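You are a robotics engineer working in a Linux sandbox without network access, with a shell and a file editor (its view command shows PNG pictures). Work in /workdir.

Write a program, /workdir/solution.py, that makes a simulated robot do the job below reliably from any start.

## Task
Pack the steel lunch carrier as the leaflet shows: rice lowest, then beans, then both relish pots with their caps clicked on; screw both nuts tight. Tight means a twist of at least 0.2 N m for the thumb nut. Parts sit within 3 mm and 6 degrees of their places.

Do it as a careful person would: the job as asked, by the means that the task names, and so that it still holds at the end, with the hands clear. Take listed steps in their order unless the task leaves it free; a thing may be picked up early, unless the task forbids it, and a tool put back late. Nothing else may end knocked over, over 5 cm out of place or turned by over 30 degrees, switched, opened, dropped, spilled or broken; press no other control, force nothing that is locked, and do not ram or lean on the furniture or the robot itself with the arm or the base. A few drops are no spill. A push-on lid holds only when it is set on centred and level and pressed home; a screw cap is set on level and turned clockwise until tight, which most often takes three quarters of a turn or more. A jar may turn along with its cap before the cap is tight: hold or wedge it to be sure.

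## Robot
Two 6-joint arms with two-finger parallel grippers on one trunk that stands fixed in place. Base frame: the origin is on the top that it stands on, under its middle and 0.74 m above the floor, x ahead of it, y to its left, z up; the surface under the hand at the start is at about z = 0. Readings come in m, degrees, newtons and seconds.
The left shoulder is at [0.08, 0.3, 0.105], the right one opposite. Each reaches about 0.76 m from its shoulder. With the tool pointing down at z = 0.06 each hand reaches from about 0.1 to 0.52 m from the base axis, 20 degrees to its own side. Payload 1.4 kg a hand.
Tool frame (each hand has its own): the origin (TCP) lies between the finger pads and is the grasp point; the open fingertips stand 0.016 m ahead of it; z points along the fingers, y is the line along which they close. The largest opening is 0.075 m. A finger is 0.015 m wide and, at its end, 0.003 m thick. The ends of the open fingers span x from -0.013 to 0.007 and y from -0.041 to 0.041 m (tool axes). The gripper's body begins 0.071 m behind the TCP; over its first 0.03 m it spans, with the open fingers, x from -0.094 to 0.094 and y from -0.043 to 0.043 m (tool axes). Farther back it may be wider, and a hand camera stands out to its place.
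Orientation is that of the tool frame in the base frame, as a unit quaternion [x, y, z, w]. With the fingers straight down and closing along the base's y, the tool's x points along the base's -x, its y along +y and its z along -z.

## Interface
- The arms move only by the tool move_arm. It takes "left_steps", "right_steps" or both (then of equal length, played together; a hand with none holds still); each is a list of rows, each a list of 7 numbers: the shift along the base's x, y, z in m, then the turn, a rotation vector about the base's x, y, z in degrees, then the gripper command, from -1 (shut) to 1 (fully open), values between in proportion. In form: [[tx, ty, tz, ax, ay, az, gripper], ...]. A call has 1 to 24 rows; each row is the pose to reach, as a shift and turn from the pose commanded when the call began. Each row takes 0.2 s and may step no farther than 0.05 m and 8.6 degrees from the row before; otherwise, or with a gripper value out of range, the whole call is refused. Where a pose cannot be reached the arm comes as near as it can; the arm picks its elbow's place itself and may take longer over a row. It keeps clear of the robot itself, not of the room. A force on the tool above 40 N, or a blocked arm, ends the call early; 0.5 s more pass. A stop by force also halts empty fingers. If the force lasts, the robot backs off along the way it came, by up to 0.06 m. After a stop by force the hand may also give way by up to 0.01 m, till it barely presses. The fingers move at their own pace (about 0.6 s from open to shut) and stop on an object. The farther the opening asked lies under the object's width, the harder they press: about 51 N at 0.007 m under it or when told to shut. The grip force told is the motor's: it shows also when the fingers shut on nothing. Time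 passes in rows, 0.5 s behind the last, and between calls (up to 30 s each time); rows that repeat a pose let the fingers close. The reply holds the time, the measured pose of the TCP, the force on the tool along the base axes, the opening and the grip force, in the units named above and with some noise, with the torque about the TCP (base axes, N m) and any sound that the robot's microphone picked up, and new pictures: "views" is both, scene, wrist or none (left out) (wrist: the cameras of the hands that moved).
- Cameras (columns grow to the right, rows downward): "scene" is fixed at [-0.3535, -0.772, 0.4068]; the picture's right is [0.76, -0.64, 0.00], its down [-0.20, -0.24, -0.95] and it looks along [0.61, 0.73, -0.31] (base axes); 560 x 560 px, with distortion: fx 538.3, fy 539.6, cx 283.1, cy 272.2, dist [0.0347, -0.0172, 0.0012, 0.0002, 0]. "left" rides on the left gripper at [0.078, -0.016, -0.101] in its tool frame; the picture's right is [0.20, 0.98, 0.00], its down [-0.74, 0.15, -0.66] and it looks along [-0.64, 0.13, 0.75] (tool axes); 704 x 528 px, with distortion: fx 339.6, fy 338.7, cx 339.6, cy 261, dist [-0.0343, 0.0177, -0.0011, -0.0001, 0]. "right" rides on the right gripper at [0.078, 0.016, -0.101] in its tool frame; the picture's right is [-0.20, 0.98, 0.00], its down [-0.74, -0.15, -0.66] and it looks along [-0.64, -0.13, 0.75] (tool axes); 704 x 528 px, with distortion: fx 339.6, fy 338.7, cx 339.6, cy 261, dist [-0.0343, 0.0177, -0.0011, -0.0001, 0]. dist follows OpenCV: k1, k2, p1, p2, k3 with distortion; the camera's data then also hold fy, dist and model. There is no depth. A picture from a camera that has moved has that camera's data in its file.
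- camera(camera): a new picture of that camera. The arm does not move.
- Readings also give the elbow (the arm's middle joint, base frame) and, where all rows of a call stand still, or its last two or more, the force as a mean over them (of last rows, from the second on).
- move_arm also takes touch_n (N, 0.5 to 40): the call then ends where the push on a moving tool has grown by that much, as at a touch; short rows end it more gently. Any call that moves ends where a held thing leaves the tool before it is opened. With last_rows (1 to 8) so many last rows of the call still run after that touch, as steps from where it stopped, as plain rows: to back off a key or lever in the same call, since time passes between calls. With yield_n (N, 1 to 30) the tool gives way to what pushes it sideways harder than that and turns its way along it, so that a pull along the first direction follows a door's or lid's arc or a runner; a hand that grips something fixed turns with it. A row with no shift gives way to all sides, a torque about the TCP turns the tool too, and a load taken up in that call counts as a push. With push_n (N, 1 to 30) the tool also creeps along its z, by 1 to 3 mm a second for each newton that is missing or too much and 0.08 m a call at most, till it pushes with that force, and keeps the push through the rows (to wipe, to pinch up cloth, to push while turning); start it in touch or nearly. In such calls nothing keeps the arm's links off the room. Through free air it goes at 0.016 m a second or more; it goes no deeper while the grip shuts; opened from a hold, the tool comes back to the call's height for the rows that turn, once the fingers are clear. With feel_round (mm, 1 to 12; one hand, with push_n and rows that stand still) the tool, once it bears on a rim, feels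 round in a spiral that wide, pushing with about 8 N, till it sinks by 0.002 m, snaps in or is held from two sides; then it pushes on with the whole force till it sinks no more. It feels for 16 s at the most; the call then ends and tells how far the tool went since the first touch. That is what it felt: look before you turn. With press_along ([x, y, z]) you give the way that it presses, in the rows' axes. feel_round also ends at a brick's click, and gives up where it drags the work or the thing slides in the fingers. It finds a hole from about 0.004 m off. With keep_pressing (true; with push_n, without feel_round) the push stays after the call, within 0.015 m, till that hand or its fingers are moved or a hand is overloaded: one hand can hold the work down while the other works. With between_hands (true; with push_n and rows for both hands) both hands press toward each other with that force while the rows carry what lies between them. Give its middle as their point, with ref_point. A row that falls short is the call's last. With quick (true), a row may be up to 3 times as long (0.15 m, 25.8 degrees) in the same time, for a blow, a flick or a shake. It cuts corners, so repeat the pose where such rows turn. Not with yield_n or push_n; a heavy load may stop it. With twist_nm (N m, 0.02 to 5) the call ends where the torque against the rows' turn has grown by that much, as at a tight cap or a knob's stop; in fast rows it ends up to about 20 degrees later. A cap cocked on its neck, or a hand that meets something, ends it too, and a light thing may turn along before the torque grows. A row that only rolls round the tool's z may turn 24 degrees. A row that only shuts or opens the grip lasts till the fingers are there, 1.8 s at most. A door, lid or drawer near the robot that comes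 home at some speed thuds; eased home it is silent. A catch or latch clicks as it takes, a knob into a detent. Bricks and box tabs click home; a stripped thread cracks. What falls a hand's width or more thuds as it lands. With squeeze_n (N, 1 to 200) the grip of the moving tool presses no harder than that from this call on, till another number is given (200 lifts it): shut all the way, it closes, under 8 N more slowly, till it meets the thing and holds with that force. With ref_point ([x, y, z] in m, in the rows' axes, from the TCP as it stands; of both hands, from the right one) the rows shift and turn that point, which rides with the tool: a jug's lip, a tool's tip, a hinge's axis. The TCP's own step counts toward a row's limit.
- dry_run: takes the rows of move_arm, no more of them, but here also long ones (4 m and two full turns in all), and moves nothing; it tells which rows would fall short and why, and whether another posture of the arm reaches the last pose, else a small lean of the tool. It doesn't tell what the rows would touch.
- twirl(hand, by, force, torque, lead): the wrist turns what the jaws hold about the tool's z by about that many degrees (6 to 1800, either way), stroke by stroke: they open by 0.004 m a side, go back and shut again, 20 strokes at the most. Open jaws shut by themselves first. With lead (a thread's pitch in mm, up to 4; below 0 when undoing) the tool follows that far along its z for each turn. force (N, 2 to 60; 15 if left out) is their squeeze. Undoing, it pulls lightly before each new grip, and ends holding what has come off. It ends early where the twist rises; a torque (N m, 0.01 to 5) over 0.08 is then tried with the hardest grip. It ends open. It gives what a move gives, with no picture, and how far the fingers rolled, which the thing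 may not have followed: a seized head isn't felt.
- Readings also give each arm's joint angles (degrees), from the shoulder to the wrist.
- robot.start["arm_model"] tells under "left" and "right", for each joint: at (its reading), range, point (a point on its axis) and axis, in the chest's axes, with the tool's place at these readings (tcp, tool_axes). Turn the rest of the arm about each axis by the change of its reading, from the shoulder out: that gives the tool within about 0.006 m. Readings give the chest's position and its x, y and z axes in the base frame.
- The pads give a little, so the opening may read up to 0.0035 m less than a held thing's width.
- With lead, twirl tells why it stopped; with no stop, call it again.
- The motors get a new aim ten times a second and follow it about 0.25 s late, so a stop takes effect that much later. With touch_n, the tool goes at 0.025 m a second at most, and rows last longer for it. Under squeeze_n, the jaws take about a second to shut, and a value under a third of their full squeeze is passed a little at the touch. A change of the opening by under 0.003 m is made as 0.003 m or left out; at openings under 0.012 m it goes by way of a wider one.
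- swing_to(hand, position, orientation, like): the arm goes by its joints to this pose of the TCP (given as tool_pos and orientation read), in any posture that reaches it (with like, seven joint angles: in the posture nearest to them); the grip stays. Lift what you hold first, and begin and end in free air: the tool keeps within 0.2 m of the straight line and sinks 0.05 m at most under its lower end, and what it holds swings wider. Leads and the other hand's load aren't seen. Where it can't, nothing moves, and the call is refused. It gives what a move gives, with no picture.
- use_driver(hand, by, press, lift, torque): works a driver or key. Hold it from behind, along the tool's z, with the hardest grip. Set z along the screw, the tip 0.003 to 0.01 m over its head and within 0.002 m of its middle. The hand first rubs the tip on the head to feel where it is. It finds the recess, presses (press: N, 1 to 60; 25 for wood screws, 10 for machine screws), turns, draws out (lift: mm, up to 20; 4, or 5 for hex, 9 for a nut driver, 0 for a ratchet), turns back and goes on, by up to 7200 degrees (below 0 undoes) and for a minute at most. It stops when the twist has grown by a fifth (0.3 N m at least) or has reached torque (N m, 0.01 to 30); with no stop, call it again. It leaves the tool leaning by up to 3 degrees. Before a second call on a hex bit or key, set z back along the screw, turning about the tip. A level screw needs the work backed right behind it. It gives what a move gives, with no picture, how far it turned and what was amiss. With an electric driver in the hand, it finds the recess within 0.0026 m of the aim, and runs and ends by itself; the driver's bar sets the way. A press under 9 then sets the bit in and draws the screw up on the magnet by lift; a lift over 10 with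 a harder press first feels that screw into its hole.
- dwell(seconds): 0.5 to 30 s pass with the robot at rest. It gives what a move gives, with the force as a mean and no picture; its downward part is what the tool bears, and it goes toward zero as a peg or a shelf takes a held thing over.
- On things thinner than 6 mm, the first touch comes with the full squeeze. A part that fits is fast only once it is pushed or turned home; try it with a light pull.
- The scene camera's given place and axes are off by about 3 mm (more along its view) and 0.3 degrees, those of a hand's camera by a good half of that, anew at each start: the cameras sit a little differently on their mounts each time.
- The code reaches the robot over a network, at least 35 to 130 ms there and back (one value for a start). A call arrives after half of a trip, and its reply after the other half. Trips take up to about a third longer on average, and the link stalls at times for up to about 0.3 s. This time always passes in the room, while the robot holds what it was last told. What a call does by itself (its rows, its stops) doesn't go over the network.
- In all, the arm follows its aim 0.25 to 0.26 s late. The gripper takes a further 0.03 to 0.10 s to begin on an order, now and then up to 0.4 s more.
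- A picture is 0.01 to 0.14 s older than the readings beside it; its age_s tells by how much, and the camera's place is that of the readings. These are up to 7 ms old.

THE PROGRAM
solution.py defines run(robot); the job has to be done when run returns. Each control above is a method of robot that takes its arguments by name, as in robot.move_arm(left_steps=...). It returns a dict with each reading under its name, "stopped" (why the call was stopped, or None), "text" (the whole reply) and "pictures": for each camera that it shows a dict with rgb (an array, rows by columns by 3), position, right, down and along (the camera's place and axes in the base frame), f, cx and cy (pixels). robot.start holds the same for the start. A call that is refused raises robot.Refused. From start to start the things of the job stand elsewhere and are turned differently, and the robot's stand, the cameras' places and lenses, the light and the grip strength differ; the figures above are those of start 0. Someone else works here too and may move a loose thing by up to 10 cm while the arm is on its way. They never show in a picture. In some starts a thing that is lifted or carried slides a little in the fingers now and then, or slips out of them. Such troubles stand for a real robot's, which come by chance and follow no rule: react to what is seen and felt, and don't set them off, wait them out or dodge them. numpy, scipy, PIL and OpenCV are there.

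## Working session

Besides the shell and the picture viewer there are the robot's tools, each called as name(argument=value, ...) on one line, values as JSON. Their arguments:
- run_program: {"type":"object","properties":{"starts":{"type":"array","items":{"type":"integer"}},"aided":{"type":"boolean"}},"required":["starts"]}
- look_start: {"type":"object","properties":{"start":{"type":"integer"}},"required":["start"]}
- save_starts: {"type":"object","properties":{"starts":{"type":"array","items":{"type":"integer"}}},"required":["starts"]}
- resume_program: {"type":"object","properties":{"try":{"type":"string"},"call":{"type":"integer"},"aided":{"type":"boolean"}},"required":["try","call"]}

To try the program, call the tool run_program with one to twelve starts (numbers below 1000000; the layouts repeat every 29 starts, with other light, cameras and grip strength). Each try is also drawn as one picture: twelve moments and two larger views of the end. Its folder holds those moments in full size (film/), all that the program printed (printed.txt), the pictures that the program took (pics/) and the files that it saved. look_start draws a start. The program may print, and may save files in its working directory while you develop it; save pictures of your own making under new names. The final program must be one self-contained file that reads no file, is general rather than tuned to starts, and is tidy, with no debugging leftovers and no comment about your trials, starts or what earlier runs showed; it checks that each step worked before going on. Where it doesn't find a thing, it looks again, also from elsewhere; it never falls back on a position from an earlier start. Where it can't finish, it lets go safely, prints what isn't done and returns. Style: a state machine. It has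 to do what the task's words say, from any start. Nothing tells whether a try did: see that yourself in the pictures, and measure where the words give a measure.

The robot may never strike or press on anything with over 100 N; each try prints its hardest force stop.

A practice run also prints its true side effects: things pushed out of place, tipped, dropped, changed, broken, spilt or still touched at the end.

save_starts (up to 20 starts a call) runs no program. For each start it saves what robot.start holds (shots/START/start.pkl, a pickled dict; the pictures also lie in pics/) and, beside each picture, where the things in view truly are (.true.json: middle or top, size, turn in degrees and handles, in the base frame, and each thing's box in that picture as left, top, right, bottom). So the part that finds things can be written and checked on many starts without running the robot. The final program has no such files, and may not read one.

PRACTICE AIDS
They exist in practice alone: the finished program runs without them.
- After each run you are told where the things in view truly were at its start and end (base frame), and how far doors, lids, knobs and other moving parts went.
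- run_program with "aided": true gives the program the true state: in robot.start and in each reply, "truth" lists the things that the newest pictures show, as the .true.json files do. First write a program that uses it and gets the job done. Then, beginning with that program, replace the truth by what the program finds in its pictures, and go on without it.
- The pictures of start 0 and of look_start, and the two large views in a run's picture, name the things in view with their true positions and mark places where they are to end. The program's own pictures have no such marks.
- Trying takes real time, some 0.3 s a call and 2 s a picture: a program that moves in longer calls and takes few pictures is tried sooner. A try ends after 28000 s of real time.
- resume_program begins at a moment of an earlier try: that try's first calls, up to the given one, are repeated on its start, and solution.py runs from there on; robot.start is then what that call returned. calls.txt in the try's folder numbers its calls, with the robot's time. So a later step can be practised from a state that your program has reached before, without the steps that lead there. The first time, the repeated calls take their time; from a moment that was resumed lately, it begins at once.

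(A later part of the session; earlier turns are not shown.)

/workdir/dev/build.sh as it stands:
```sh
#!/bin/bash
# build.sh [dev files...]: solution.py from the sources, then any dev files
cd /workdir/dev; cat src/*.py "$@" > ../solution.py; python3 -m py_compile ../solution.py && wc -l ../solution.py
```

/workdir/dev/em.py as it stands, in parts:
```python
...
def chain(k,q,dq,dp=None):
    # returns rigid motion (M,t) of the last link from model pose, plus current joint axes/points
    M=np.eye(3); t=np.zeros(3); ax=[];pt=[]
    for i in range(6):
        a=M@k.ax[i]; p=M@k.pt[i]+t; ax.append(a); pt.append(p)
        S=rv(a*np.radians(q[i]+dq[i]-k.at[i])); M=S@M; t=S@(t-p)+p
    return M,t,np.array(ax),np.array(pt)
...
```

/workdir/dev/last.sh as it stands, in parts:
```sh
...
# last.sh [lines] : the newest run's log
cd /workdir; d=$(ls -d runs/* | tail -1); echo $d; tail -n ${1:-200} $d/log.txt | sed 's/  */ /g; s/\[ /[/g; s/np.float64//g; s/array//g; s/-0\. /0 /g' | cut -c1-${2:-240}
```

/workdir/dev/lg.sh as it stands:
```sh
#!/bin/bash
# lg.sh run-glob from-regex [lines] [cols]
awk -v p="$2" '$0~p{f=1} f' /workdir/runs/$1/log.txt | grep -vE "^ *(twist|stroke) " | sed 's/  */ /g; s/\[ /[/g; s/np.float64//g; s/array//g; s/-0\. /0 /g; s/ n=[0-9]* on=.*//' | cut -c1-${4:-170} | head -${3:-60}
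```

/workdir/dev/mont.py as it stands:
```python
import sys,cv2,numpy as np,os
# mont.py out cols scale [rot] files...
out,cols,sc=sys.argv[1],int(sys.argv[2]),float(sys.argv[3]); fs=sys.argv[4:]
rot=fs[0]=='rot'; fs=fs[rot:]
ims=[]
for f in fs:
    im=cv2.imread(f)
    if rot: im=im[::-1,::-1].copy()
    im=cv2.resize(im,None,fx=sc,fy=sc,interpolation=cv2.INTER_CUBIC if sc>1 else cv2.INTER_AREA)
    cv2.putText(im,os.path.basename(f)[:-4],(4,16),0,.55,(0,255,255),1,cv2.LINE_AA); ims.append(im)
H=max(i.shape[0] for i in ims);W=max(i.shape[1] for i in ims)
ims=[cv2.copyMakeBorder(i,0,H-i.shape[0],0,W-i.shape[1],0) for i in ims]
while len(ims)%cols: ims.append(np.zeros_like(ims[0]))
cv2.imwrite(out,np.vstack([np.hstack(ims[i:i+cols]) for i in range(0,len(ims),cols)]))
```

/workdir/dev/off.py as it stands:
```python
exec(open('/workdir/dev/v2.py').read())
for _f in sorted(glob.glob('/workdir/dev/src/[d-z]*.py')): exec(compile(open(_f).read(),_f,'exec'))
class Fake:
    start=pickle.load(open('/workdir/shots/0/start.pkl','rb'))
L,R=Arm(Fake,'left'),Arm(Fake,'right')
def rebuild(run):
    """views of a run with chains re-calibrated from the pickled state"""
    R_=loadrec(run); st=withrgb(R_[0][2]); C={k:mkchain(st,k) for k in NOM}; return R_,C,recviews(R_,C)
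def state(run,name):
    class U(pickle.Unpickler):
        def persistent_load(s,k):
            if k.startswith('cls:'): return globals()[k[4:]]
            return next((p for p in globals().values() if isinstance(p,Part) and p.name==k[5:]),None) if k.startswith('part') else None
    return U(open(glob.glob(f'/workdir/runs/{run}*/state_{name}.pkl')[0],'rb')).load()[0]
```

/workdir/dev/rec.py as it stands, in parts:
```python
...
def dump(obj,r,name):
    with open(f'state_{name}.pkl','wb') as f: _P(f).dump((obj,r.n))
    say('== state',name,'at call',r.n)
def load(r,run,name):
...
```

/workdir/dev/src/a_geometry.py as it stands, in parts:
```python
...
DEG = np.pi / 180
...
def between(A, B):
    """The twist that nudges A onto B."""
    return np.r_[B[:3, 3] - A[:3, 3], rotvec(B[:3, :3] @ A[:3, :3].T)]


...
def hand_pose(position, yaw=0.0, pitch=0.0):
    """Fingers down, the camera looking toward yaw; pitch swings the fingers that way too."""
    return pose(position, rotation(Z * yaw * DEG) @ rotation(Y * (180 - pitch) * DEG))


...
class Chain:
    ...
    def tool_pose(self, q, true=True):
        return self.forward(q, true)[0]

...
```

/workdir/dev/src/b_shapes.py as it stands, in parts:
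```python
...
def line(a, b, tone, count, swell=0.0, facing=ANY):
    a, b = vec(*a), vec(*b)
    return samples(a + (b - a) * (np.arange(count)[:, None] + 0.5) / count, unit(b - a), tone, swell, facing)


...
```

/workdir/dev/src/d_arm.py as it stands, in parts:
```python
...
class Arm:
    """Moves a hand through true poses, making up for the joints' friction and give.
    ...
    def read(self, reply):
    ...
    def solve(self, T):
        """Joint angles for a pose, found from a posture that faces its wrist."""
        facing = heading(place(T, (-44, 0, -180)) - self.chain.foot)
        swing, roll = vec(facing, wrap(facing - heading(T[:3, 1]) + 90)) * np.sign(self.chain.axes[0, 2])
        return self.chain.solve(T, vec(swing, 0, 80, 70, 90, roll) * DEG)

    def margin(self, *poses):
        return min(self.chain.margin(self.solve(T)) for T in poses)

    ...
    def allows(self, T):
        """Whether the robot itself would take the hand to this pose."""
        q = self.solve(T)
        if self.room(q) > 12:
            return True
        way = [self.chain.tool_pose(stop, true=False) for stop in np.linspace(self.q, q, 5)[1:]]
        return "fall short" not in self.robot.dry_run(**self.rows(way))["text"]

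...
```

View /workdir/runs/035_start1/film.png

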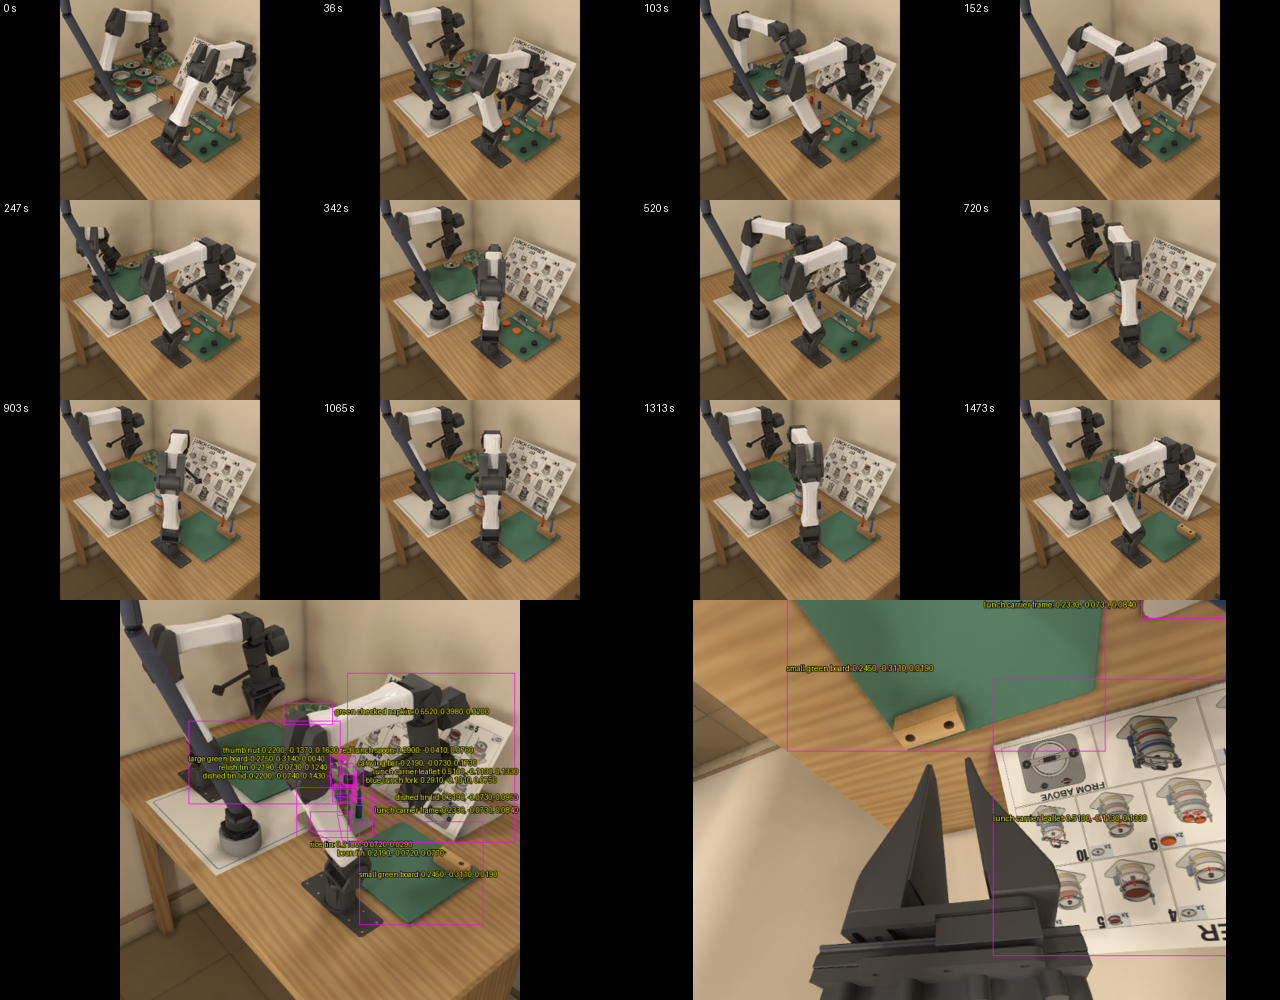

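```bash
cd /workdir; for s in 20 1 7; do grep -E "twist" runs/035_start$s/log.txt | awk '{print $2,$3,$4,$(NF-1)}' | tr '\n' ';' | cut -c1-900; echo; grep PLACED runs/035_start$s/log.txt | sed 's/  */ /g; s/\[ /[/g; s/array//g' | cut -c1-170 | tail -9; done; dev/lg.sh 035_start5 '===== cap of the left' 42 150
```

```text
0 4 True 0.05;4 24 True 0.05;28 24 True 0.03;52 24 True 0.06;76 24 True 0.07;100 24 True 0.02;124 24 True 0.05;148 24 True 0.04;172 24 True 0.06;196 24 True 0.04;220 24 True 0.03;244 24 True 0.07;268 24 True 0.09;292 24 True 0.06;316 24 True 0.06;340 24 True 0.08;364 24 True 0.13;388 24 True 0.15;412 24 True 0.14;436 24 True 0.16;460 24 True 0.21;484 4 True 0.27;488 4 True 0.23;492 4 True 0.23;496 4 True 0.24;500 4 True 0.12;504 24 True 0.19;528 4 True 0.23;532 4 True 0.25;536 4 True 0.27;540 4 True 0.26;544 4 True 0.32;548 4 True 0.27;552 4 True 0.31;556 4 True 0.32;560 4 True 0.33;564 4 True 0.52;0 4 True 0.07;4 24 True 0.09;28 24 True 0.03;52 24 True 0.08;76 24 True 0.18;100 4 True 0.12;104 16 True 0.12;120 24 True 0.16;144 24 True 0.13;168 24 True 0.2;192 4 True 0.15;196 24 True 0.13;220 20 True 0.23;240 4 True 0.17;244 24 True 0.14;268 24 True 0.22;292 4 True 0.23;296 4 True 0.19;30

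 PLACED carrying bar [0.84, 0.72, 0.47] [-0.95 -0.97 -0.24 0.21 0.18 0.1 ] ('TRUE', ([0.3, -0.9, 150. ]), 0, 0)
 PLACED left thumb nut [0.88, 0.76, 0.24] [-0.46 0.29 -1.1 0.06 -0.12 0.17] ('TRUE', ([-64.8, -0. , 156. ]), 21, 0)
 PLACED right thumb nut [0.81, 0.71, 0.16] [-0.4 -0.18 -0.53 0.22 -0.09 0.1 ] ('TRUE', ([64.3, -0.8, 157. ]), 42, 0)
 PLACED tightening of the right thumb nut [0.81, 0.73, 0.17] [-0.53 -0.53 -1.17 0.18 -0.1 -0.08] ('TRUE', ([63.5, 0.3, 155. ]), -140, 0)
 PLACED tightening of the left thumb nut [0.88, 0.76, 0.77] [-0.06 0.09 -0.04 -0.24 -0.04 -0.07] ('TRUE', ([-64.5, -0.2, 156. ]), 70, 0)
 PLACED second tightening of the right thumb nut [0.85, 0.71, 0.2] [-0.14 -0.26 -0.5 -0.04 0.14 0.19] ('TRUE', ([63.6, -0.7, 155. ]), -140, 0)
 PLACED second tightening of the left thumb nut [0.93, 0.79, 0.83] [-0.02 -0.1 -0.03 -0.11 -0.21 0.02] ('TRUE', ([-64.5, -0.2, 156. ]), 70, 0)
 PLACED spoon [0.87, 0.75, 0.78] [-0.23 0.08 -0.08 0.12 0.09 2.57] ('TRUE', ([-30. , 72.1, 6. ]), 1, 0)
 PLACED fork [0.67, 0.62, 0.62] [1.16 0.01 0.38 -0.66 -0.71 1.05] ('TRUE', ([30. , 72.2, 6. ]), -1, 0)
0 4 True 0.06;4 24 True -0.01;28 24 True 0.06;52 24 True 0.05;76 24 True 0.01;100 24 True 0.08;124 24 True 0.03;148 24 True 0.05;172 24 True 0.08;196 24 True 0.12;220 24 True 0.03;244 24 True 0.01;268 24 True 0.05;292 24 True 0.05;316 24 True 0.04;340 24 True 0.1;364 24 True 0.09;388 24 True 0.15;412 24 True 0.13;436 24 True 0.19;460 4 True 0.19;464 4 True 0.18;468 4 True 0.2;472 4 True 0.28;476 4 True 0.19;480 4 True 0.2;484 4 True 0.19;488 4 True 0.2;492 4 True 0.19;496 4 True 0.27;500 4 True 0.23;504 4 True 0.24;508 4 True 0.3;512 4 True 0.26;516 4 True 0.24;520 4 True 0.25;524 4 True 0.29;528 4 True 0.27;532 4 True 0.35;536 4 True 0.39;0 4 True 0.04;4 24 True 0.05;28 24 True 0.13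;52 24 True 0.09;76 24 True 0.11;100 20 True 0.12;120 24 True 0.13;144 24 True 0.17;168 24 True 0.15;192 24 True 0.13;216 24 True 0.18;240 4 True 0.14;244 24 True 0.18;268 4 True 0.19;272 4 True 0.19;276 4 Tr

 PLACED carrying bar [0.96, 0.84, 0.64] [-0.32 -0.65 0.14 -0.02 0.15 0.2 ] ('TRUE', ([0.8, 0.1, 150. ]), 1, 0)
 PLACED left thumb nut [0.85, 0.0, 0.23] [-0.62 0.88 -1.32 -0.4 -0.23 0.16] ('TRUE', ([-64.3, -0.8, 156. ]), 5, 0)
 PLACED right thumb nut [0.8, 0.69, 0.22] [-0.26 0.35 -0.74 -0.23 -0.11 0.04] ('TRUE', ([63.8, -0. , 156. ]), 39, 0)
 PLACED tightening of the right thumb nut [0.78, 0.69, 0.24] [-0.49 0.22 -0.21 -0.06 -0.25 0.06] ('TRUE', ([63.8, -0. , 155. ]), -135, 0)
 PLACED tightening of the left thumb nut [0.91, 0.79, 0.79] [-0.23 -0.05 -0.21 -0.07 -0.19 -0.02] ('TRUE', ([-64.3, -0.8, 156. ]), 80, 0)
 PLACED second tightening of the right thumb nut [0.85, 0.74, 0.74] [-0.29 -0.21 0.03 0.11 -0.13 0.02] ('TRUE', ([63.8, -0. , 155. ]), -136, 0)
 PLACED second tightening of the left thumb nut [0.9, 0.76, 0.76] [-0. -0.11 -0.13 0.09 -0.2 -0.09] ('TRUE', ([-64.3, -0.8, 156. ]), 80, 0)
 PLACED spoon [0.87, 0.75, 0.73] [-0.55 0.19 0.29 -0.43 0.13 2.35] ('TRUE', ([-31. , 71.6, 6. ]), 1, 0)
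 PLACED fork [0.64, 0.66, 0.59] [0.84 -0.02 0.4 -1.06 -1.02 4.17] ('TRUE', ([29. , 71.6, 6. ]), 0, 0)
0 4 True 0.08;4 24 True 0.02;28 24 True 0.03;52 24 True 0.11;76 24 True 0.06;100 20 True 0.05;120 24 True 0.07;144 24 True 0.07;168 24 True 0.09;192 24 True 0.04;216 24 True 0.04;240 24 True 0.07;264 24 True 0.1;288 24 True 0.09;312 24 True 0.06;336 24 True 0.09;360 24 True 0.09;384 24 True 0.17;408 24 True 0.15;432 24 True 0.16;456 24 True 0.22;480 4 True 0.18;484 24 True 0.29;508 4 True 0.26;512 4 True 0.27;516 4 True 0.26;520 4 True 0.35;524 4 True 0.28;528 4 True 0.28;532 4 True 0.32;536 4 True 0.34;540 4 True 0.38;544 4 True 0.47;0 4 True 0.08;4 24 True 0.11;28 24 True 0.14;52 24 True 0.11;76 24 True 0.12;100 20 True 0.06;120 24 True 0.16;144 24 True 0.14;168 24 True 0.16;192 24 True 0.11;216 24 True 0.17;240 24 True 0.18;264 24 True 0.25;288 4 True 0.22;292 4 True 0.2;296 4 True 0.18;300 24 False 0.03;0 4 False 0.0;0 4 True 0.29;4 4 True 0.68;

 PLACED carrying bar [0.82, 0.69, 0.62] [-0.34 0.11 0.2 0.25 0.27 -0.12] ('TRUE', ([-0.8, -0. , 150. ]), 0, 0)
 PLACED left thumb nut [0.85, 0.71, 0.19] [-0.54 -0.06 -0.78 0.1 -0.24 0.21] ('TRUE', ([-64. , -0.5, 156. ]), 4, 0)
 PLACED right thumb nut [0.93, 0.0, 0.1] [-0.53 -0.03 -1.03 0.2 -0.29 0.02] ('TRUE', ([63.5, -0.4, 156. ]), 9, 0)
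 PLACED tightening of the right thumb nut [0.75, 0.65, 0.09] [-0.57 0.36 -0.64 -0.11 -0.15 0.32] ('TRUE', ([64.5, -0.3, 155. ]), -171, 0)
 PLACED tightening of the left thumb nut [0.82, 0.73, 0.73] [-0.15 -0.15 -0.09 0.18 -0.2 0.05] ('TRUE', ([-64. , -0.5, 156. ]), 77, 0)
 PLACED second tightening of the right thumb nut [0.85, 0.69, 0.24] [-0.17 -0.32 -0.65 0.08 -0.21 0.01] ('TRUE', ([63.5, -0.4, 155. ]), -171, 0)
 PLACED second tightening of the left thumb nut [0.86, 0.8, 0.25] [-0.15 -0.25 -0.06 0.33 -0.07 0.01] ('TRUE', ([-64. , -0.5, 156. ]), 75, 0)
 PLACED spoon [0.79, 0.69, 0.71] [-0.83 0.17 -0.08 0.36 0.29 1.57] ('TRUE', ([-30. , 70.7, 6. ]), 1, 0)
 PLACED fork [0.76, 0.66, 0.68] [-0.06 0.21 0.36 -0.64 -0.01 -1.58] ('TRUE', ([29.1, 71.9, 6. ]), 0, 0)
===== cap of the left relish pot
> start_over 239
> choose 239
 suited [(5.5, 32), ((4.5), 26), ((1.8), 3), ((-1.1), 8)]
 grasp cap 8.89 [234.35 -217.4 7.96] pitch 32.0 yaw 4.64
> pick 239
 loose 1.0 [-1.77 -0.37 0 0 0 -0.13] [0.44 0.09 0.43 0.01 0.04 0.01]
 shut 37.0 16.1 [0.29 1.4 0.84 0.44 -0.03 -0.13]
 load [0.9, 0.84] 2 [-0.12 0.12 0.06 -0.1 -0.19 0.05] 37.0
> carry 253
 carry 7.09
 load [1.03, 0.97] 2 [-0.07 -0.03 0.15 0.4 -0.18 0.03] 37.0
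 carrier 0.65 238 [-0.11 -0.15 0.01] [0.5 0.67 -1.68 0.45 -0.45 -0.04]
 carrier 0.54 235 [-0.64 -0.68 0.05] [0.09 0.1 -1.67 0.45 -0.41 0 ]
 base [-0.01 0 -0.01 0 0 0. ]
> line_up 256
 set [3.02 1.73 2.33]
TROUBLE something is in the way of the cap of the left relish pot 261
> back_off 261
> carry 262
 carry 7.21
 load [1.06, 1.0] 2 [0.02 -0.06 0.03 0.2 -0.11 0 ] 37.0
 carrier 0.63 221 [-0.14 -0.13 -0.01] [0.66 0.59 -1.47 0.45 -0.34 -0.02]
 carrier 0.51 220 [-1.08 -0.67 -0.08] [0.15 0.09 -1.41 0.45 -0.13 -0.01]
 base [0. -0.01 -0.01 0 0. 0. ]
> line_up 265
 set [1.67 1.7 3.19]
TROUBLE something is in the way of the cap of the left relish pot 270
> back_off 270
> seek_carrier 271
 find carrier 0.59 [-0.28 -0.86 0.06 -0.02 0.03 -0.07]
> carry 274
 carry 7.2
 load [1.06, 1.0] 2 [0.01 -0.05 0.01 -0.03 -0.04 0. ] 37.0
 carrier 0.64 236 [-0.1 0.11 -0.01] [0.45 -0.49 -1.6 0.55 -0.32 -0.01]
 carrier 0.52 234 [-0.51 0.53 -0.02] [0.07 -0.07 -1.61 0.56 -0.31 -0.01]
 base [-0.02 -0.03 -0.01 0 0 0. ]
> line_up 277
 set [2.95 2.18 2.72]
TROUBLE something is in the way of the cap of the left relish pot 282
> back_off 282
> carry 283
```

```bash
cd /workdir; cat dev/calls.py; python3 dev/calls.py 035_start5 right 254 263 | cut -c1-220; dev/lg.sh 035_start5 '===== left relish pot' 200 150 | grep -E "=====|TROUBLE|PLACED|suited|grasp|set|down|#|press|carry [0-9-]*\.|spot" | head -70
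```

```text
import pickle,sys,glob,numpy as np
np.set_printoptions(precision=1,suppress=True,linewidth=200)
f=open(glob.glob('/workdir/runs/'+sys.argv[1])[0]+'/rec.pkl','rb'); R=[]
while True:
    try: R.append(pickle.load(f))
    except EOFError: break
side=sys.argv[2]; a,b=int(sys.argv[3]),int(sys.argv[4]); base=int(sys.argv[5]) if len(sys.argv)>5 else 0
for i in range(a,b+1):
    n,kw,d=R[i-base]
    rows=kw.get(side+'_steps'); o={k:v for k,v in kw.items() if 'steps' not in k}
    print(i,n,o,(len(rows),np.array(rows[-1])*[1e3,1e3,1e3,1,1,1,1]) if rows else '', *([np.array(d[side+'_tool_pos'])*1000,'F',np.array(d[side+'_contact_force']),'w',d[side+'_width'],np.array(d[side+'_joint angles'])] if side+'_width' in d else []),(d.get('stopped') or '')[:90],[k[:150] for k in d if 'reach' in k and 'every' not in k],d.get('heard',''))
254 move_arm {} (23, array([ 22. , 162.8, 120.3,  -2.2,   1.1,  78.6,  -1. ])) [244.7 -55.2 181.5] F [ 0.4 -0.4  0.8] w 0.037 [ 48.3  -8.    0.  101.3  60.2  73.3 -32.8]  [] 
255 dwell {'seconds': 0.5}  [244.6 -55.2 181.5] F [0.  0.7 0.7] w 0.037 [ 48.3  -8.    0.  101.3  60.2  73.3 -32.8]  [] 
256 camera {'camera': 'right'}   [] 
257 move_arm {} (4, array([ -0.2,  -2. , -22.1,   1. ,  -0.5,  -1. ,  -1. ])) [243.6 -55.8 160. ] F [ 0.7  0.8 -0.6] w 0.037 [ 48.3 -10.2   0.  108.4  53.7  73.4 -32.1]  [] 
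258 move_arm {} (2, array([ 0.1, -0.5, -0.1, -0. , -0. ,  0.3, -1. ])) [244.1 -56.9 159.2] F [ 0.8  0.9 -0.5] w 0.037 [ 48.2 -10.2   0.  108.5  53.7  73.4 -32.1]  [] 
259 move_arm {} (2, array([ 0.2,  0.3,  0.2,  0.1, -0. ,  0.1, -1. ])) [244.1 -56.9 159.2] F [ 1.2  0.9 -0.7] w 0.037 [ 48.2 -10.2   0.  108.5  53.7  73.4 -32.1]  [] 
260 move_arm {} (2, array([ 0. ,  0.1,  0.1,  0.1,  0. ,  0.1, -1. ])) [244.2 -56.8 159.6] F [0.7 0.6 0.7] w 0.037 [ 47.9 -10.2   0.  108.5  53.7  72.8 -32.6]  [] 
261 move_arm {} (2, array([-0.5,  0.7, -0.1, -0.3, -0.3, -0.3, -1. ])) [244.3 -56.5 159.4] F [ 0.  -0.2 -1.2] w 0.037 [ 48.4 -10.2   0.  108.5  53.6  73.7 -32. ]  [] 
262 move_arm {} (2, array([ 2.1,  2.1,  7.8,  0. , -0. , -0.1, -1. ])) [245.9 -53.7 167.8] F [-2.9 -3.5 -3.4] w 0.037 [ 48.4  -9.7   0.  106.3  54.9  73.7 -32. ]  [] 
263 move_arm {} (2, array([-0.3, -1.8, 19.4,  0.6,  0. ,  0.4, -1. ])) [245.1 -56.6 186.3] F [-1.6  0.6 -0.4] w 0.037 [ 47.9  -9.8   0.  102.2  59.   73.  -32.4]  [] 
===== left relish pot
 suited [(5.5, 40), ((5.3), 35), ((3.6), 30), ((0.4), 0), ((-2.5), 5)]
 # 173 dry_run {'every row is in reach': ''}
 grasp relish pot 6.08 [166.23 -285.45 8.03] pitch 0.0 yaw -29.98
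 spot 43 5 8.75 [250. -340. 8.]
 suited [(5.5, 40), ((5.3), 35), ((3.6), 30), ((0.4), 0), ((-2.5), 5)]
 grasp relish pot 8.74 [250.02 -338.88 8. ] pitch 40.0 yaw 26.53
 # 194 move_arm {'right hand out of reach, approached as far as the arm can': "row 5 (row 5: the arm would meet the robot's body; short by 0.003 m and
TROUBLE the right arm was stopped on its way 194
 suited [(5.5, 40), ((5.3), 35), ((3.6), 30), ((0.4), 0), ((-2.5), 5)]
 grasp relish pot 8.69 [250.64 -339.06 8. ] pitch 40.0 yaw 34.56
 carry 5.56
 set [-0.24 0.23 -0.75]
 down 0 [-0.41 1.34 0.73] [0.5 -1.8 2.6]
 PLACED left relish pot [0.8, 0.68, 0.16] [-0.36 0.71 0.35 -0.83 -0.03 0. ] ('TRUE', ([-25. , -0.7, 105. ]), -77, 0)
===== right relish pot
 suited [((4.3), 0), ((3.2), 5), ((-4.9), 30), ((-5.0), 35), ((-5.1), 40)]
 grasp relish pot 8.9 [166.23 -217.47 7.98] pitch 0.0 yaw 5.54
 carry 4.6
 set [0.12 -0.37 -0.05]
 down 0 [-0.62 -0.06 -0.84] [1.1 1.6 2.9]
 PLACED right relish pot [0.81, 0.69, 0.7] [0.03 -0.89 -0.74 -0.25 0.16 0. ] ('TRUE', ([22.1, -0.4, 105. ]), -10, 0)
===== cap of the left relish pot
 suited [(5.5, 32), ((4.5), 26), ((1.8), 3), ((-1.1), 8)]
 grasp cap 8.89 [234.35 -217.4 7.96] pitch 32.0 yaw 4.64
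 carry 7.09
 set [3.02 1.73 2.33]
TROUBLE something is in the way of the cap of the left relish pot 261
 carry 7.21
 set [1.67 1.7 3.19]
TROUBLE something is in the way of the cap of the left relish pot 270
 carry 7.2
 set [2.95 2.18 2.72]
TROUBLE something is in the way of the cap of the left relish pot 282
 carry 7.18
 set [2.07 1.79 2.03]
 down 0 [1.45 -0.76 1.01] [-2.8 -1.2 3.3]
> press_cap 294
 press 12 [1.39 -1.63 -0.16] [-2.1 -2.1 7.3] 36.5
 press 15 [0.6 -1.97 -1.09] [-0.5 -1.8 13.8] 36.5
 # 298 move_arm {'heard': 'snap'}
 press 18 [0.5 -2.31 -1.85] [-0.2 -0.5 14.9] 36.5
 PLACED cap of the left relish pot [0.95, 0.82, 0.4] [0.4 1.03 0.57 0.45 -0.12 0 ] ('TRUE', ([-24. , -0.6, 123. ]), -12, 0)
===== cap of the right relish pot
 suited [(5.5, 3), ((4.0), 8), ((-1.0), 26), ((-2.6), 32)]
 grasp cap 8.74 [234.16 -285.48 7.95] pitch 3.0 yaw 72.39
 carry 5.83
 set [2.82 3.6 4.53]
TROUBLE something is in the way of the cap of the right relish pot 327
 carry 5.8
 set [3.13 4.62 5.09]
TROUBLE something is in the way of the cap of the right relish pot 336
 carry 5.75
 set [2.65 2.73 3.78]
TROUBLE something is in the way of the cap of the right relish pot 348
 carry 5.79
 set [3.72 4.77 4.04]
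TROUBLE something is in the way of the cap of the right relish pot 357
 carry 5.76
 set [2.27 3.1 3.49]
```

```bash
cd /workdir/runs/035_start5; ls p2[5-9]*.jpg p3[0-5]*.jpg q*.jpg | tr '\n' ' '; python3 ../../dev/mont.py /tmp/m.png 2 0.7 p256.jpg q239.jpg $(ls q3*.jpg | head -1) $(ls p34*.jpg | head -1)
```

```text
p256.jpg p265.jpg p274.jpg p277.jpg p286.jpg p305.jpg p308.jpg p322.jpg p331.jpg p340.jpg p343.jpg p352.jpg q115.jpg q141.jpg q171.jpg q215.jpg q239.jpg q305.jpg q60.jpg q86.jpg 
```

View /tmp/m.png

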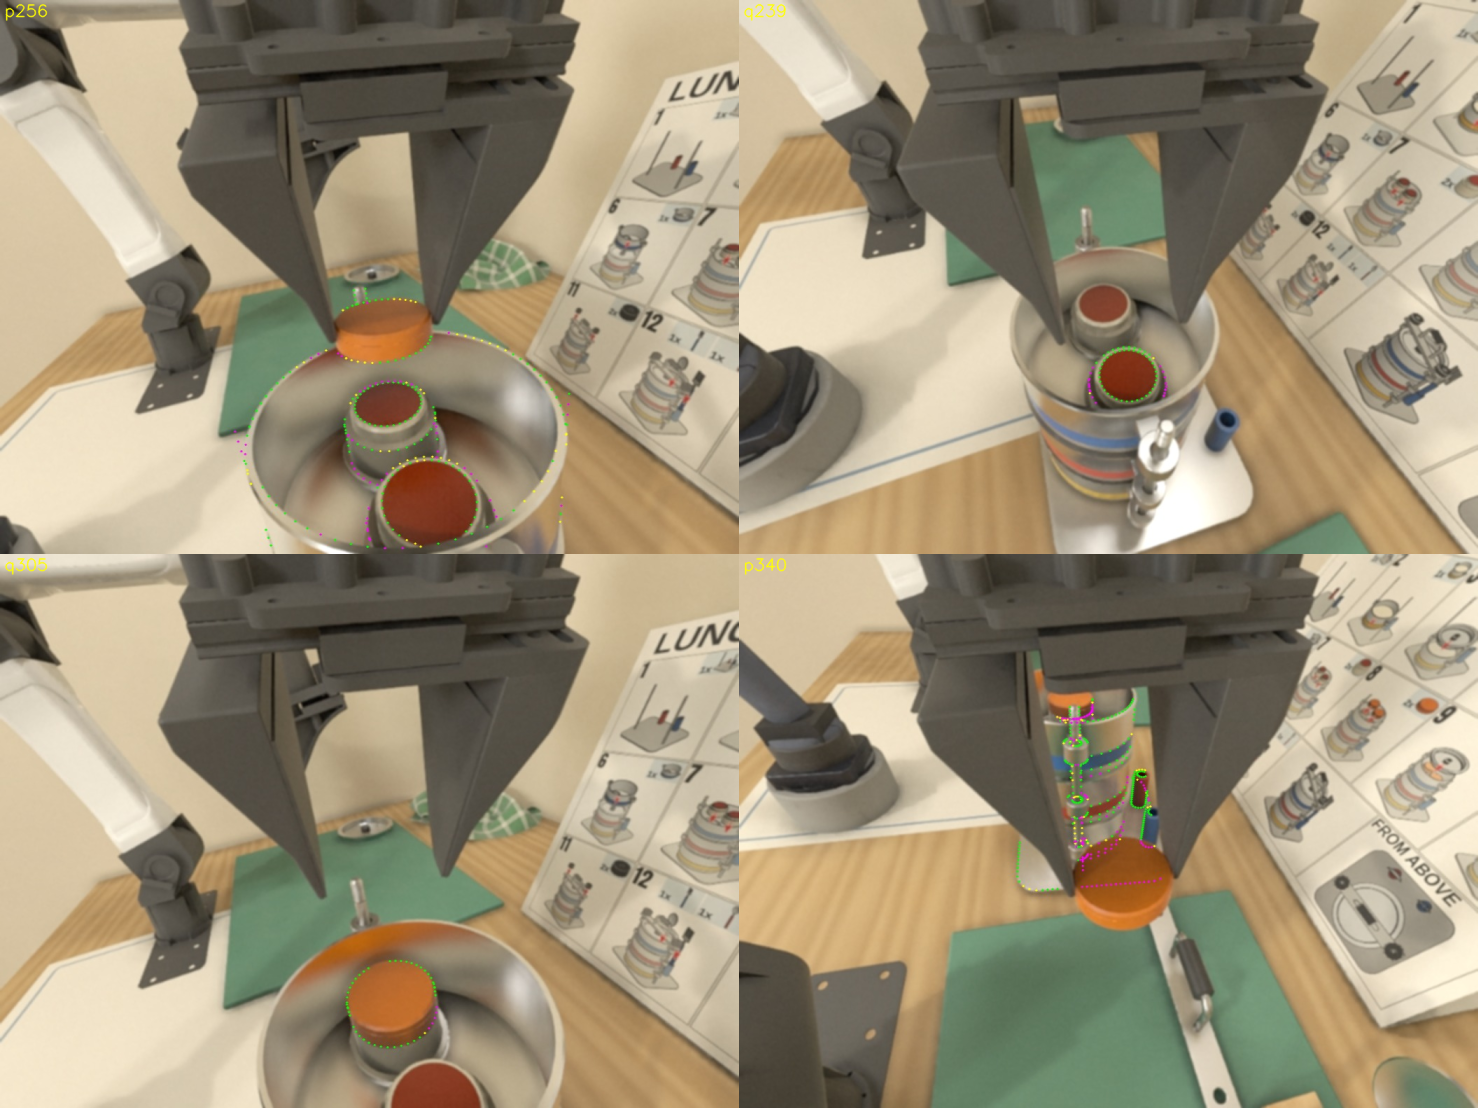

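```bash
cd /workdir/dev; cat > /tmp/s.py <<'EOF'
exec(open('/workdir/dev/off.py').read())
for run in ('035_start5','035_start1','035_start7','035_start20'):
    for s in (0,2,4,6,7,8,10,12,17):
        try: W=state(run,'s%d'%s)
        except Exception: continue
        print(run,s,'L',W.left.sag/DEG,'R',W.right.sag/DEG, W.right.lean/DEG if abs(W.right.lean).max()>.001 else '')
    print('cal',W.left.chain.calibration[:6]/DEG,W.right.chain.calibration[:6]/DEG,W.right.chain.calibration[6:9])
EOF
python3 /tmp/s.py | sed 's/  */ /g'; cd ..; for s in 5 7; do python3 - <<EOF
import pickle
f=open('/workdir/runs/035_start$s/rec.pkl','rb'); i=0
try:
    while 1:
        n,kw,d=pickle.load(f)
        for k in d:
            if 'out of reach' in k: print(i,len(kw.get('right_steps',[])),d[k][:330],d['right_tool_pos'],d['right_joint angles'])
        i+=1
except EOFError: pass
EOF
done
```

```text
035_start5 0 L [-0.2 0.08 -0.06 0.08 -0.08 -0.15] R [-0.2 0.28 -0.45 0.14 -0.08 -0.26] 
035_start5 2 L [-0.18 -0.2 0.23 -0.16 -0.13 -0.04] R [-0.05 0.3 -0.4 0.2 -0.12 -0.11] 
035_start5 4 L [-0.05 0.06 -0.14 -0.15 -0.09 -0. ] R [-0.05 0.3 -0.4 0.2 -0.12 -0.11] 
035_start5 6 L [-0.08 -0.11 0.21 0.03 -0.05 -0.19] R [-0.09 -0.49 0.01 0.11 -0.07 -0.15] 
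035_start5 7 L [-0.08 -0.11 0.21 0.03 -0.05 -0.19] R [-0.25 -0.29 -0.29 0.23 -0.04 -0.19] 
035_start5 8 L [-0.08 -0.11 0.21 0.03 -0.05 -0.19] R [-0.15 -2. 2. -1.8 1.45 0.35] 
cal [-0.04 0.6 0.06 -2.03 0.48 -2.96] [-0.02 0.34 0.19 0.29 -0.91 3.17] [11.26 -0.44 0.62]
035_start1 0 L [ 0.06 -0.13 0.2 0.01 0.17 -0.06] R [-0.02 0.09 0.05 -0.08 -0.18 -0.04] 
035_start1 2 L [-0.08 -0.14 -0.01 -0.04 -0.08 -0.14] R [-0.08 0.09 -0.11 0.08 -0.15 -0.01] 
035_start1 4 L [-0.05 0.33 -0.62 0.43 -0.09 -0.16] R [-0.08 0.09 -0.11 0.08 -0.15 -0.01] 
035_start1 6 L [-0.03 0.01 -0.03 0.01 0.12 -0.12] R [ 0.16 -0.07 0.02 -0.04 0.18 0.17] 
035_start1 7 L [-0.03 0.01 -0.03 0.01 0.12 -0.12] R [ 0.03 -0.09 -0.16 0.09 -0.08 -0.04] 
035_start1 8 L [-0.03 0.01 -0.03 0.01 0.12 -0.12] R [ 0.02 -0.04 -0.26 0.14 0.04 0.18] 
035_start1 10 L [-0.13 0.33 -0.61 0.34 0.07 -0.15] R [-0.43 -0.06 0.11 0.15 -0.3 -0. ] 
035_start1 12 L [-0.1 0.27 -0.37 0.38 0.04 -0.1 ] R [ 0.06 -0.04 -0.18 0.19 0.06 0.19] 
035_start1 17 L [-0.1 0.27 -0.37 0.38 0.04 -0.1 ] R [-0.04 0.02 -0.1 0.15 0.01 -0.16] 
cal [-0. 0.15 -0.09 -2.85 -0.79 -0.05] [-0.32 0.11 0.15 2.23 -0.92 -3.91] [18.74 0.61 -0.48]
035_start7 0 L [-0.01 0.09 -0.18 -0.07 0.15 0.44] R [-0.38 0.2 -0.56 0.46 -0.05 -0.33] 
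035_start7 2 L [-0.02 -0.23 -0.05 0.07 0.23 0.11] R [ 0.31 0.25 -0.19 0.15 0.04 0.32] 
035_start7 4 L [ 0.03 -0.23 0.42 -0.17 0.03 0.05] R [ 0.31 0.25 -0.19 0.15 0.04 0.32] 
035_start7 6 L [ 0.09 -0.11 -0.02 -0.22 0.17 0.14] R [-0.23 -0.06 -0.49 0.47 -0.17 -0.35] 
035_start7 7 L [ 0.09 -0.11 -0.02 -0.22 0.17 0.14] R [-0.23 -0.36 0.2 -0.11 -0.14 -0.41] 
035_start7 8 L [ 0.09 -0.11 -0.02 -0.22 0.17 0.14] R [-0.3 -0.07 -0.18 0.23 -0.26 -0.33] 
035_start7 10 L [ 0.02 -0.14 0.13 2. 0.04 0.1 ] R [-0.33 0.35 -0.71 0.24 -0.25 -0.63] 
035_start7 12 L [-0.04 -0.18 0.16 -0.16 0.39 0.29] R [-0.02 -0.05 0.06 0. -0.09 0.1 ] 
035_start7 17 L [-0.04 -0.18 0.16 -0.16 0.39 0.29] R [ 0. 0.03 -0.16 0.04 -0.1 0.07] 
cal [ 0.02 -0.03 0.2 6.71 1.7 -1.27] [ 0.29 0.27 -0. -0.82 0.62 -0.79] [-28.86 9.72 0.65]
035_start20 0 L [-0.15 0.28 -0.2 0.16 -0.16 -0.1 ] R [ 0.08 -0.02 -0.02 -0.03 0.14 0.15] 
035_start20 2 L [ 0. 0.42 -0.59 0.4 -0.06 0.04] R [ 0.21 0.04 0.09 -0.1 0.17 0.13] 
035_start20 4 L [ 0.04 0.27 -0.26 0.05 0.03 0.12] R [ 0.21 0.04 0.09 -0.1 0.17 0.13] 
035_start20 6 L [ 0.04 -0.04 0.18 0. 0.04 0.08] R [-0.06 0. -0.24 0.04 -0.09 -0. ] 
035_start20 7 L [ 0.04 -0.04 0.18 0. 0.04 0.08] R [-0.1 0.01 -0.2 0.27 -0.06 -0.12] 
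035_start20 8 L [ 0.04 -0.04 0.18 0. 0.04 0.08] R [-0.09 0.26 -0.4 0.28 -0.06 -0.04] 
035_start20 10 L [-0.05 0.51 -0.52 0.39 0.1 -0.05] R [-0.23 -0. -0.12 0.08 -0.2 -0.18] 
035_start20 12 L [-0.14 0.11 0.14 -0.07 -0.25 -0.08] R [-0.02 -0.02 -0.15 0.1 0.15 -0.01] 
035_start20 17 L [-0.14 0.11 0.14 -0.07 -0.25 -0.08] R [-0.35 -0.04 -0.04 0.18 -0.14 -0.37] 
cal [-0.01 0.4 0.05 -0.2 -0.31 -0.37] [ 0.36 0.08 0.2 -1.34 0.57 -2.54] [-6.15 1.88 3.08]
194 5 row 5 (row 5: the arm would meet the robot's body; short by 0.003 m and 0.0 degrees) [0.2376, -0.3497, 0.0363] [-34.8, -37.5, 0.0, 153.6, 41.2, 56.6, -58.1]
181 5 row 3 (row 3: the arm would meet the robot's body; short by 0.009 m and 0.0 degrees) [0.1984, -0.2217, 0.0454] [50.6, -49.0, 0.0, 155.1, 47.8, 120.5, 46.5]
185 5 row 4 (row 4: the arm would meet the robot's body; short by 0.003 m and 0.0 degrees) [0.2005, -0.2201, 0.0342] [52.8, -42.7, 0.0, 155.4, 47.1, 124.5, 57.7]
```

```bash
cd /workdir/dev; grep -l dry_run x*.py; cat $(grep -l dry_run x*.py | tail -1) | head -50; ls ../runs/0{1,2}*/*.pkl | grep -v -e state_ -e rec.pkl; python3 calls.py 035_start5 right 240 252 | cut -c1-200
```

```text
x9.py
def run(robot):
    r=Rec(robot); W=load(r,'024','d'); A=W.right; out=[]
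    for p in ((151,-292,31),(152,-224,31)):
      for pitch in (-20,-10,0,10,20,30,40):
        for yaw in range(-150,151,10):
            T=hand_pose(p,yaw,pitch); q=A.solve(T)
            if A.chain.margin(q)<1: continue
            C=A.chain.tool_pose(q,true=False); tw=between(A.command,C)
            d=robot.dry_run(right_steps=[[*map(float,np.r_[tw[:3]/1000,tw[3:]/DEG]),.2]])
            out.append((p,pitch,yaw,q,C,d['text'],A.clearance(q,45,np.zeros((0,4)))))
    pickle.dump(out,open('dry.pkl','wb'))
../runs/020_start3/h0.pkl
../runs/020_start3/h1.pkl
../runs/020_start3/h2.pkl
../runs/020_start3/h3.pkl
../runs/023_start3/dry.pkl
../runs/025_start3/dry.pkl
240 move_arm {} (21, array([ -11.6, -119.4, -133.3,   24.3,  -21.6,  -74.7,    0.2])) [ 223.3 -219.6   60.1] F [ 0.2 -0.4  0.2] w 0.0447 [ 35.8 -41.    0.  148.5  43.5 106.7  24.2]  [] 
241 dwell {'seconds': 0.5}  [ 223.3 -219.6   60.1] F [-0.9 -0.3  0.6] w 0.0447 [ 35.8 -41.    0.  148.5  43.4 106.7  24.2]  [] 
242 camera {'camera': 'right'}   [] 
243 move_arm {} (5, array([ -2.1,   0.2, -30.4,  -0. ,  -0.1,  -0.3,   0.2])) [ 221.4 -217.1   31.5] F [ 0.2 -0.3  1.4] w 0.0447 [ 36.9 -40.4   0.  154.9  36.1 107.   25.2]  [] 
244 move_arm {} (2, array([-0.3, -1.5, -0.7, -0.4,  0. ,  0. ,  0.2])) [ 221.3 -217.2   31.5] F [-0.4 -1.2  0.1] w 0.0447 [ 36.9 -40.4   0.  154.9  36.1 107.   25.2]  [] 
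245 move_arm {} (2, array([-0.1, -0.8, -0.9, -0.2,  0. , -0.3,  0.2])) [ 221.3 -217.2   31.5] F [ 0.4 -0.6  0.2] w 0.0447 [ 36.9 -40.4   0.  154.9  36.1 107.   25.2]  [] 
246 move_arm {} (2, array([-0.1, -1. , -0.7, -0.3, -0. , -0.1,  0.2])) [ 221.3 -217.2   31.4] F [-0.2 -0.3  2. ] w 0.0447 [ 36.9 -40.4   0.  155.   36.1 107.   25.2]  [] 
247 move_arm {} (2, array([-0.2, -1.1, -0.7, -0.3,  0. , -0.1,  0.2])) [ 221.3 -217.2   31.4] F [ 0.  -0.3  0.3] w 0.0447 [ 36.9 -40.4   0.  155.   36.1 107.   25.2]  [] 
248 move_arm {} (2, array([ 0.6, -1.4, -0.2, -0.1, -0.2, -0.3,  0.2])) [ 221.3 -217.2   31.4] F [ 0.9 -0.5  1.7] w 0.0447 [ 36.9 -40.4   0.  155.   36.1 107.   25.2]  [] 
249 move_arm {} (2, array([-0.3, -0.8, -0.8, -0.2,  0. , -0.1,  0.2])) [ 221.3 -217.2   31.4] F [ 0.4 -0.2  1.5] w 0.0447 [ 36.9 -40.4   0.  155.   36.1 107.   25.2]  [] 
250 move_arm {'squeeze_n': 20} (2, array([ 0.,  0.,  0.,  0.,  0.,  0., -1.])) [ 221.4 -217.6   30.8] F [0.6 1.9 1.3] w 0.037 [ 36.9 -40.3   0.  155.1  36.1 107.2  25.6]  [] 
251 move_arm {} (4, array([ 0.5,  1. , 32.2,  0.6, -0.1, -0.4, -1. ])) [ 222.1 -217.4   61.9] F [ 0.5  1.1 -0.4] w 0.037 [ 36.9 -41.7   0.  148.4  43.7 107.3  25.9]  [] 
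252 dwell {'seconds': 0.5}  [ 222.1 -217.4   61.9] F [1.1 0.5 0. ] w 0.037 [ 36.9 -41.7   0.  148.4  43.7 107.3  25.9]  [] 
```

```bash
cd /workdir/dev; cat > x12.py <<'EOF'
def run(robot):
    A=Arm(robot,'right'); out=[]; rng=np.random.default_rng(0)
    while len(out)<1200:
        p=(rng.uniform(130,290),rng.uniform(-430,-170),rng.uniform(28,70)); pitch=rng.uniform(-25,42); yaw=rng.uniform(-130,130)
        q=A.solve(hand_pose(p,yaw,pitch))
        if A.chain.margin(q)<1 or q[2]>160*DEG: continue
        room=A.room(q)
        if room<-8 or (room>20 and q[2]<150*DEG): continue
        C=A.chain.tool_pose(q,true=False); tw=between(A.command,C)
        d=robot.dry_run(right_steps=[[*map(float,np.r_[tw[:3]/1000,tw[3:]/DEG]),.2]])
        out.append((p,pitch,yaw,q,C,d['text'],room))
    pickle.dump(out,open('dry.pkl','wb'))
EOF
./build.sh rec.py x12.py
```

```text
1921 ../solution.py
```

run_program(starts=[3], aided=true)

```text
start 3: the program ran to its end; ended at 109 s after 1200 calls; force stops 0; side effects: none; picture: runs/036_start3/film.png
truly, at the start (base frame, m): lunch carrier frame middle [0.196, -0.071, 0.084], turned -105.0 degrees; rice tin middle [0.205, 0.314, 0.031], turned 0.0 degrees; dished tin lid middle [0.363, 0.444, 0.015], turned 180.0 degrees; bean tin middle [0.205, 0.184, 0.031], turned 0.0 degrees; dished tin lid middle [0.363, 0.314, 0.015], turned 180.0 degrees; relish tin middle [0.205, 0.444, 0.031], turned 0.0 degrees; dished tin lid middle [0.363, 0.184, 0.015], turned 180.0 degrees; relish pot middle [0.163, -0.226, 0.02], turned 179.0 degrees; relish pot middle [0.162, -0.294, 0.02], turned 179.0 degrees; carrying bar middle [0.292, -0.273, 0.032], turned -91.0 degrees; red lunch spoon middle [0.321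, -0.363, 0.078], turned -91.0 degrees; blue lunch fork middle [0.321, -0.413, 0.077], turned -91.0 degrees; relish pot cap middle [0.231, -0.227, 0.013], turned 179.0 degrees; thumb nut middle [0.161, -0.401, 0.016], turned 179.0 degrees; relish pot cap middle [0.23, -0.295, 0.013], turned 179.0 degrees; thumb nut middle [0.229, -0.402, 0.016], turned 179.0 degrees
truly, at the end (base frame, m): lunch carrier frame middle [0.196, -0.071, 0.084], turned -105.0 degrees; rice tin middle [0.205, 0.314, 0.031], turned 0.0 degrees; dished tin lid middle [0.363, 0.444, 0.015], turned 180.0 degrees; bean tin middle [0.205, 0.184, 0.031], turned 0.0 degrees; dished tin lid middle [0.363, 0.314, 0.015], turned 180.0 degrees; relish tin middle [0.205, 0.444, 0.031], turned 0.0 degrees; dished tin lid middle [0.363, 0.184, 0.015], turned 180.0 degrees; relish pot middle [0.163, -0.226, 0.02], turned 179.0 degrees; relish pot middle [0.162, -0.294, 0.02], turned 179.0 degrees; carrying bar middle [0.292, -0.273, 0.032], turned -91.0 degrees; red lunch spoon middle [0.321, -0.363, 0.078], turned -91.0 degrees; blue lunch fork middle [0.321, -0.413, 0.077], turned -91.0 degrees; relish pot cap middle [0.231, -0.227, 0.013], turned 179.0 degrees; thumb nut middle [0.161, -0.401, 0.016], turned 179.0 degrees; relish pot cap middle [0.23, -0.295, 0.013], turned 179.0 degrees; thumb nut middle [0.229, -0.402, 0.016], turned 179.0 degrees
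```

```bash
cd /workdir/dev; cat > /tmp/s.py <<'EOF'
exec(open('/workdir/dev/off.py').read())
D=pickle.load(open('/workdir/runs/036_start3/dry.pkl','rb'))
from collections import Counter
import re
print(Counter(re.sub(r'[-\d.]+','#',d[5])[:150] for d in D).most_common(6))
bad=np.array(['fall short' in d[5] for d in D]); Q=np.array([d[3] for d in D])/DEG; room=np.array([d[6] for d in D])
im=np.full((700,1400,3),255,np.uint8)
for b,q,r in zip(bad,Q,room):
    c=(0,0,255) if b else (0,160,0)
    cv2.circle(im,(int((q[2]-125)*19),int(620-r*9)),3,c,-1)
    if r>8: cv2.circle(im,(700+int((q[2]-145)*45),int(690-(q[3])*7.5)),3,c,-1)
for x in range(130,161,5): cv2.putText(im,str(x),(int((x-125)*19)-15,15),0,.5,0); cv2.line(im,(int((x-125)*19),20),(int((x-125)*19),700),(200,200,200))
for x in range(146,161,2): cv2.putText(im,str(x),(700+int((x-145)*45)-15,15),0,.5,0); cv2.line(im,(700+int((x-145)*45),20),(700+int((x-145)*45),700),(200,200,200))
for r in range(-5,60,5): cv2.putText(im,str(r),(0,620-r*9),0,.5,0); cv2.line(im,(20,620-r*9),(680,620-r*9),(200,200,200))
for r in range(0,90,10): cv2.putText(im,str(r),(700,int(690-r*7.5)),0,.5,0)
cv2.imwrite('/tmp/m.png',im)
EOF
python3 /tmp/s.py
```

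```text
[('every row is in reach', 946), ("right hand would fall short: row # (row #: the arm would meet the robot's body; short by # m and # degrees; no clear posture reaches the last pose fro", 248), ("right hand would fall short: row # (row #: the arm would meet the robot's body; short by # m and # degrees; another posture of the arm reaches the las", 6)]
```

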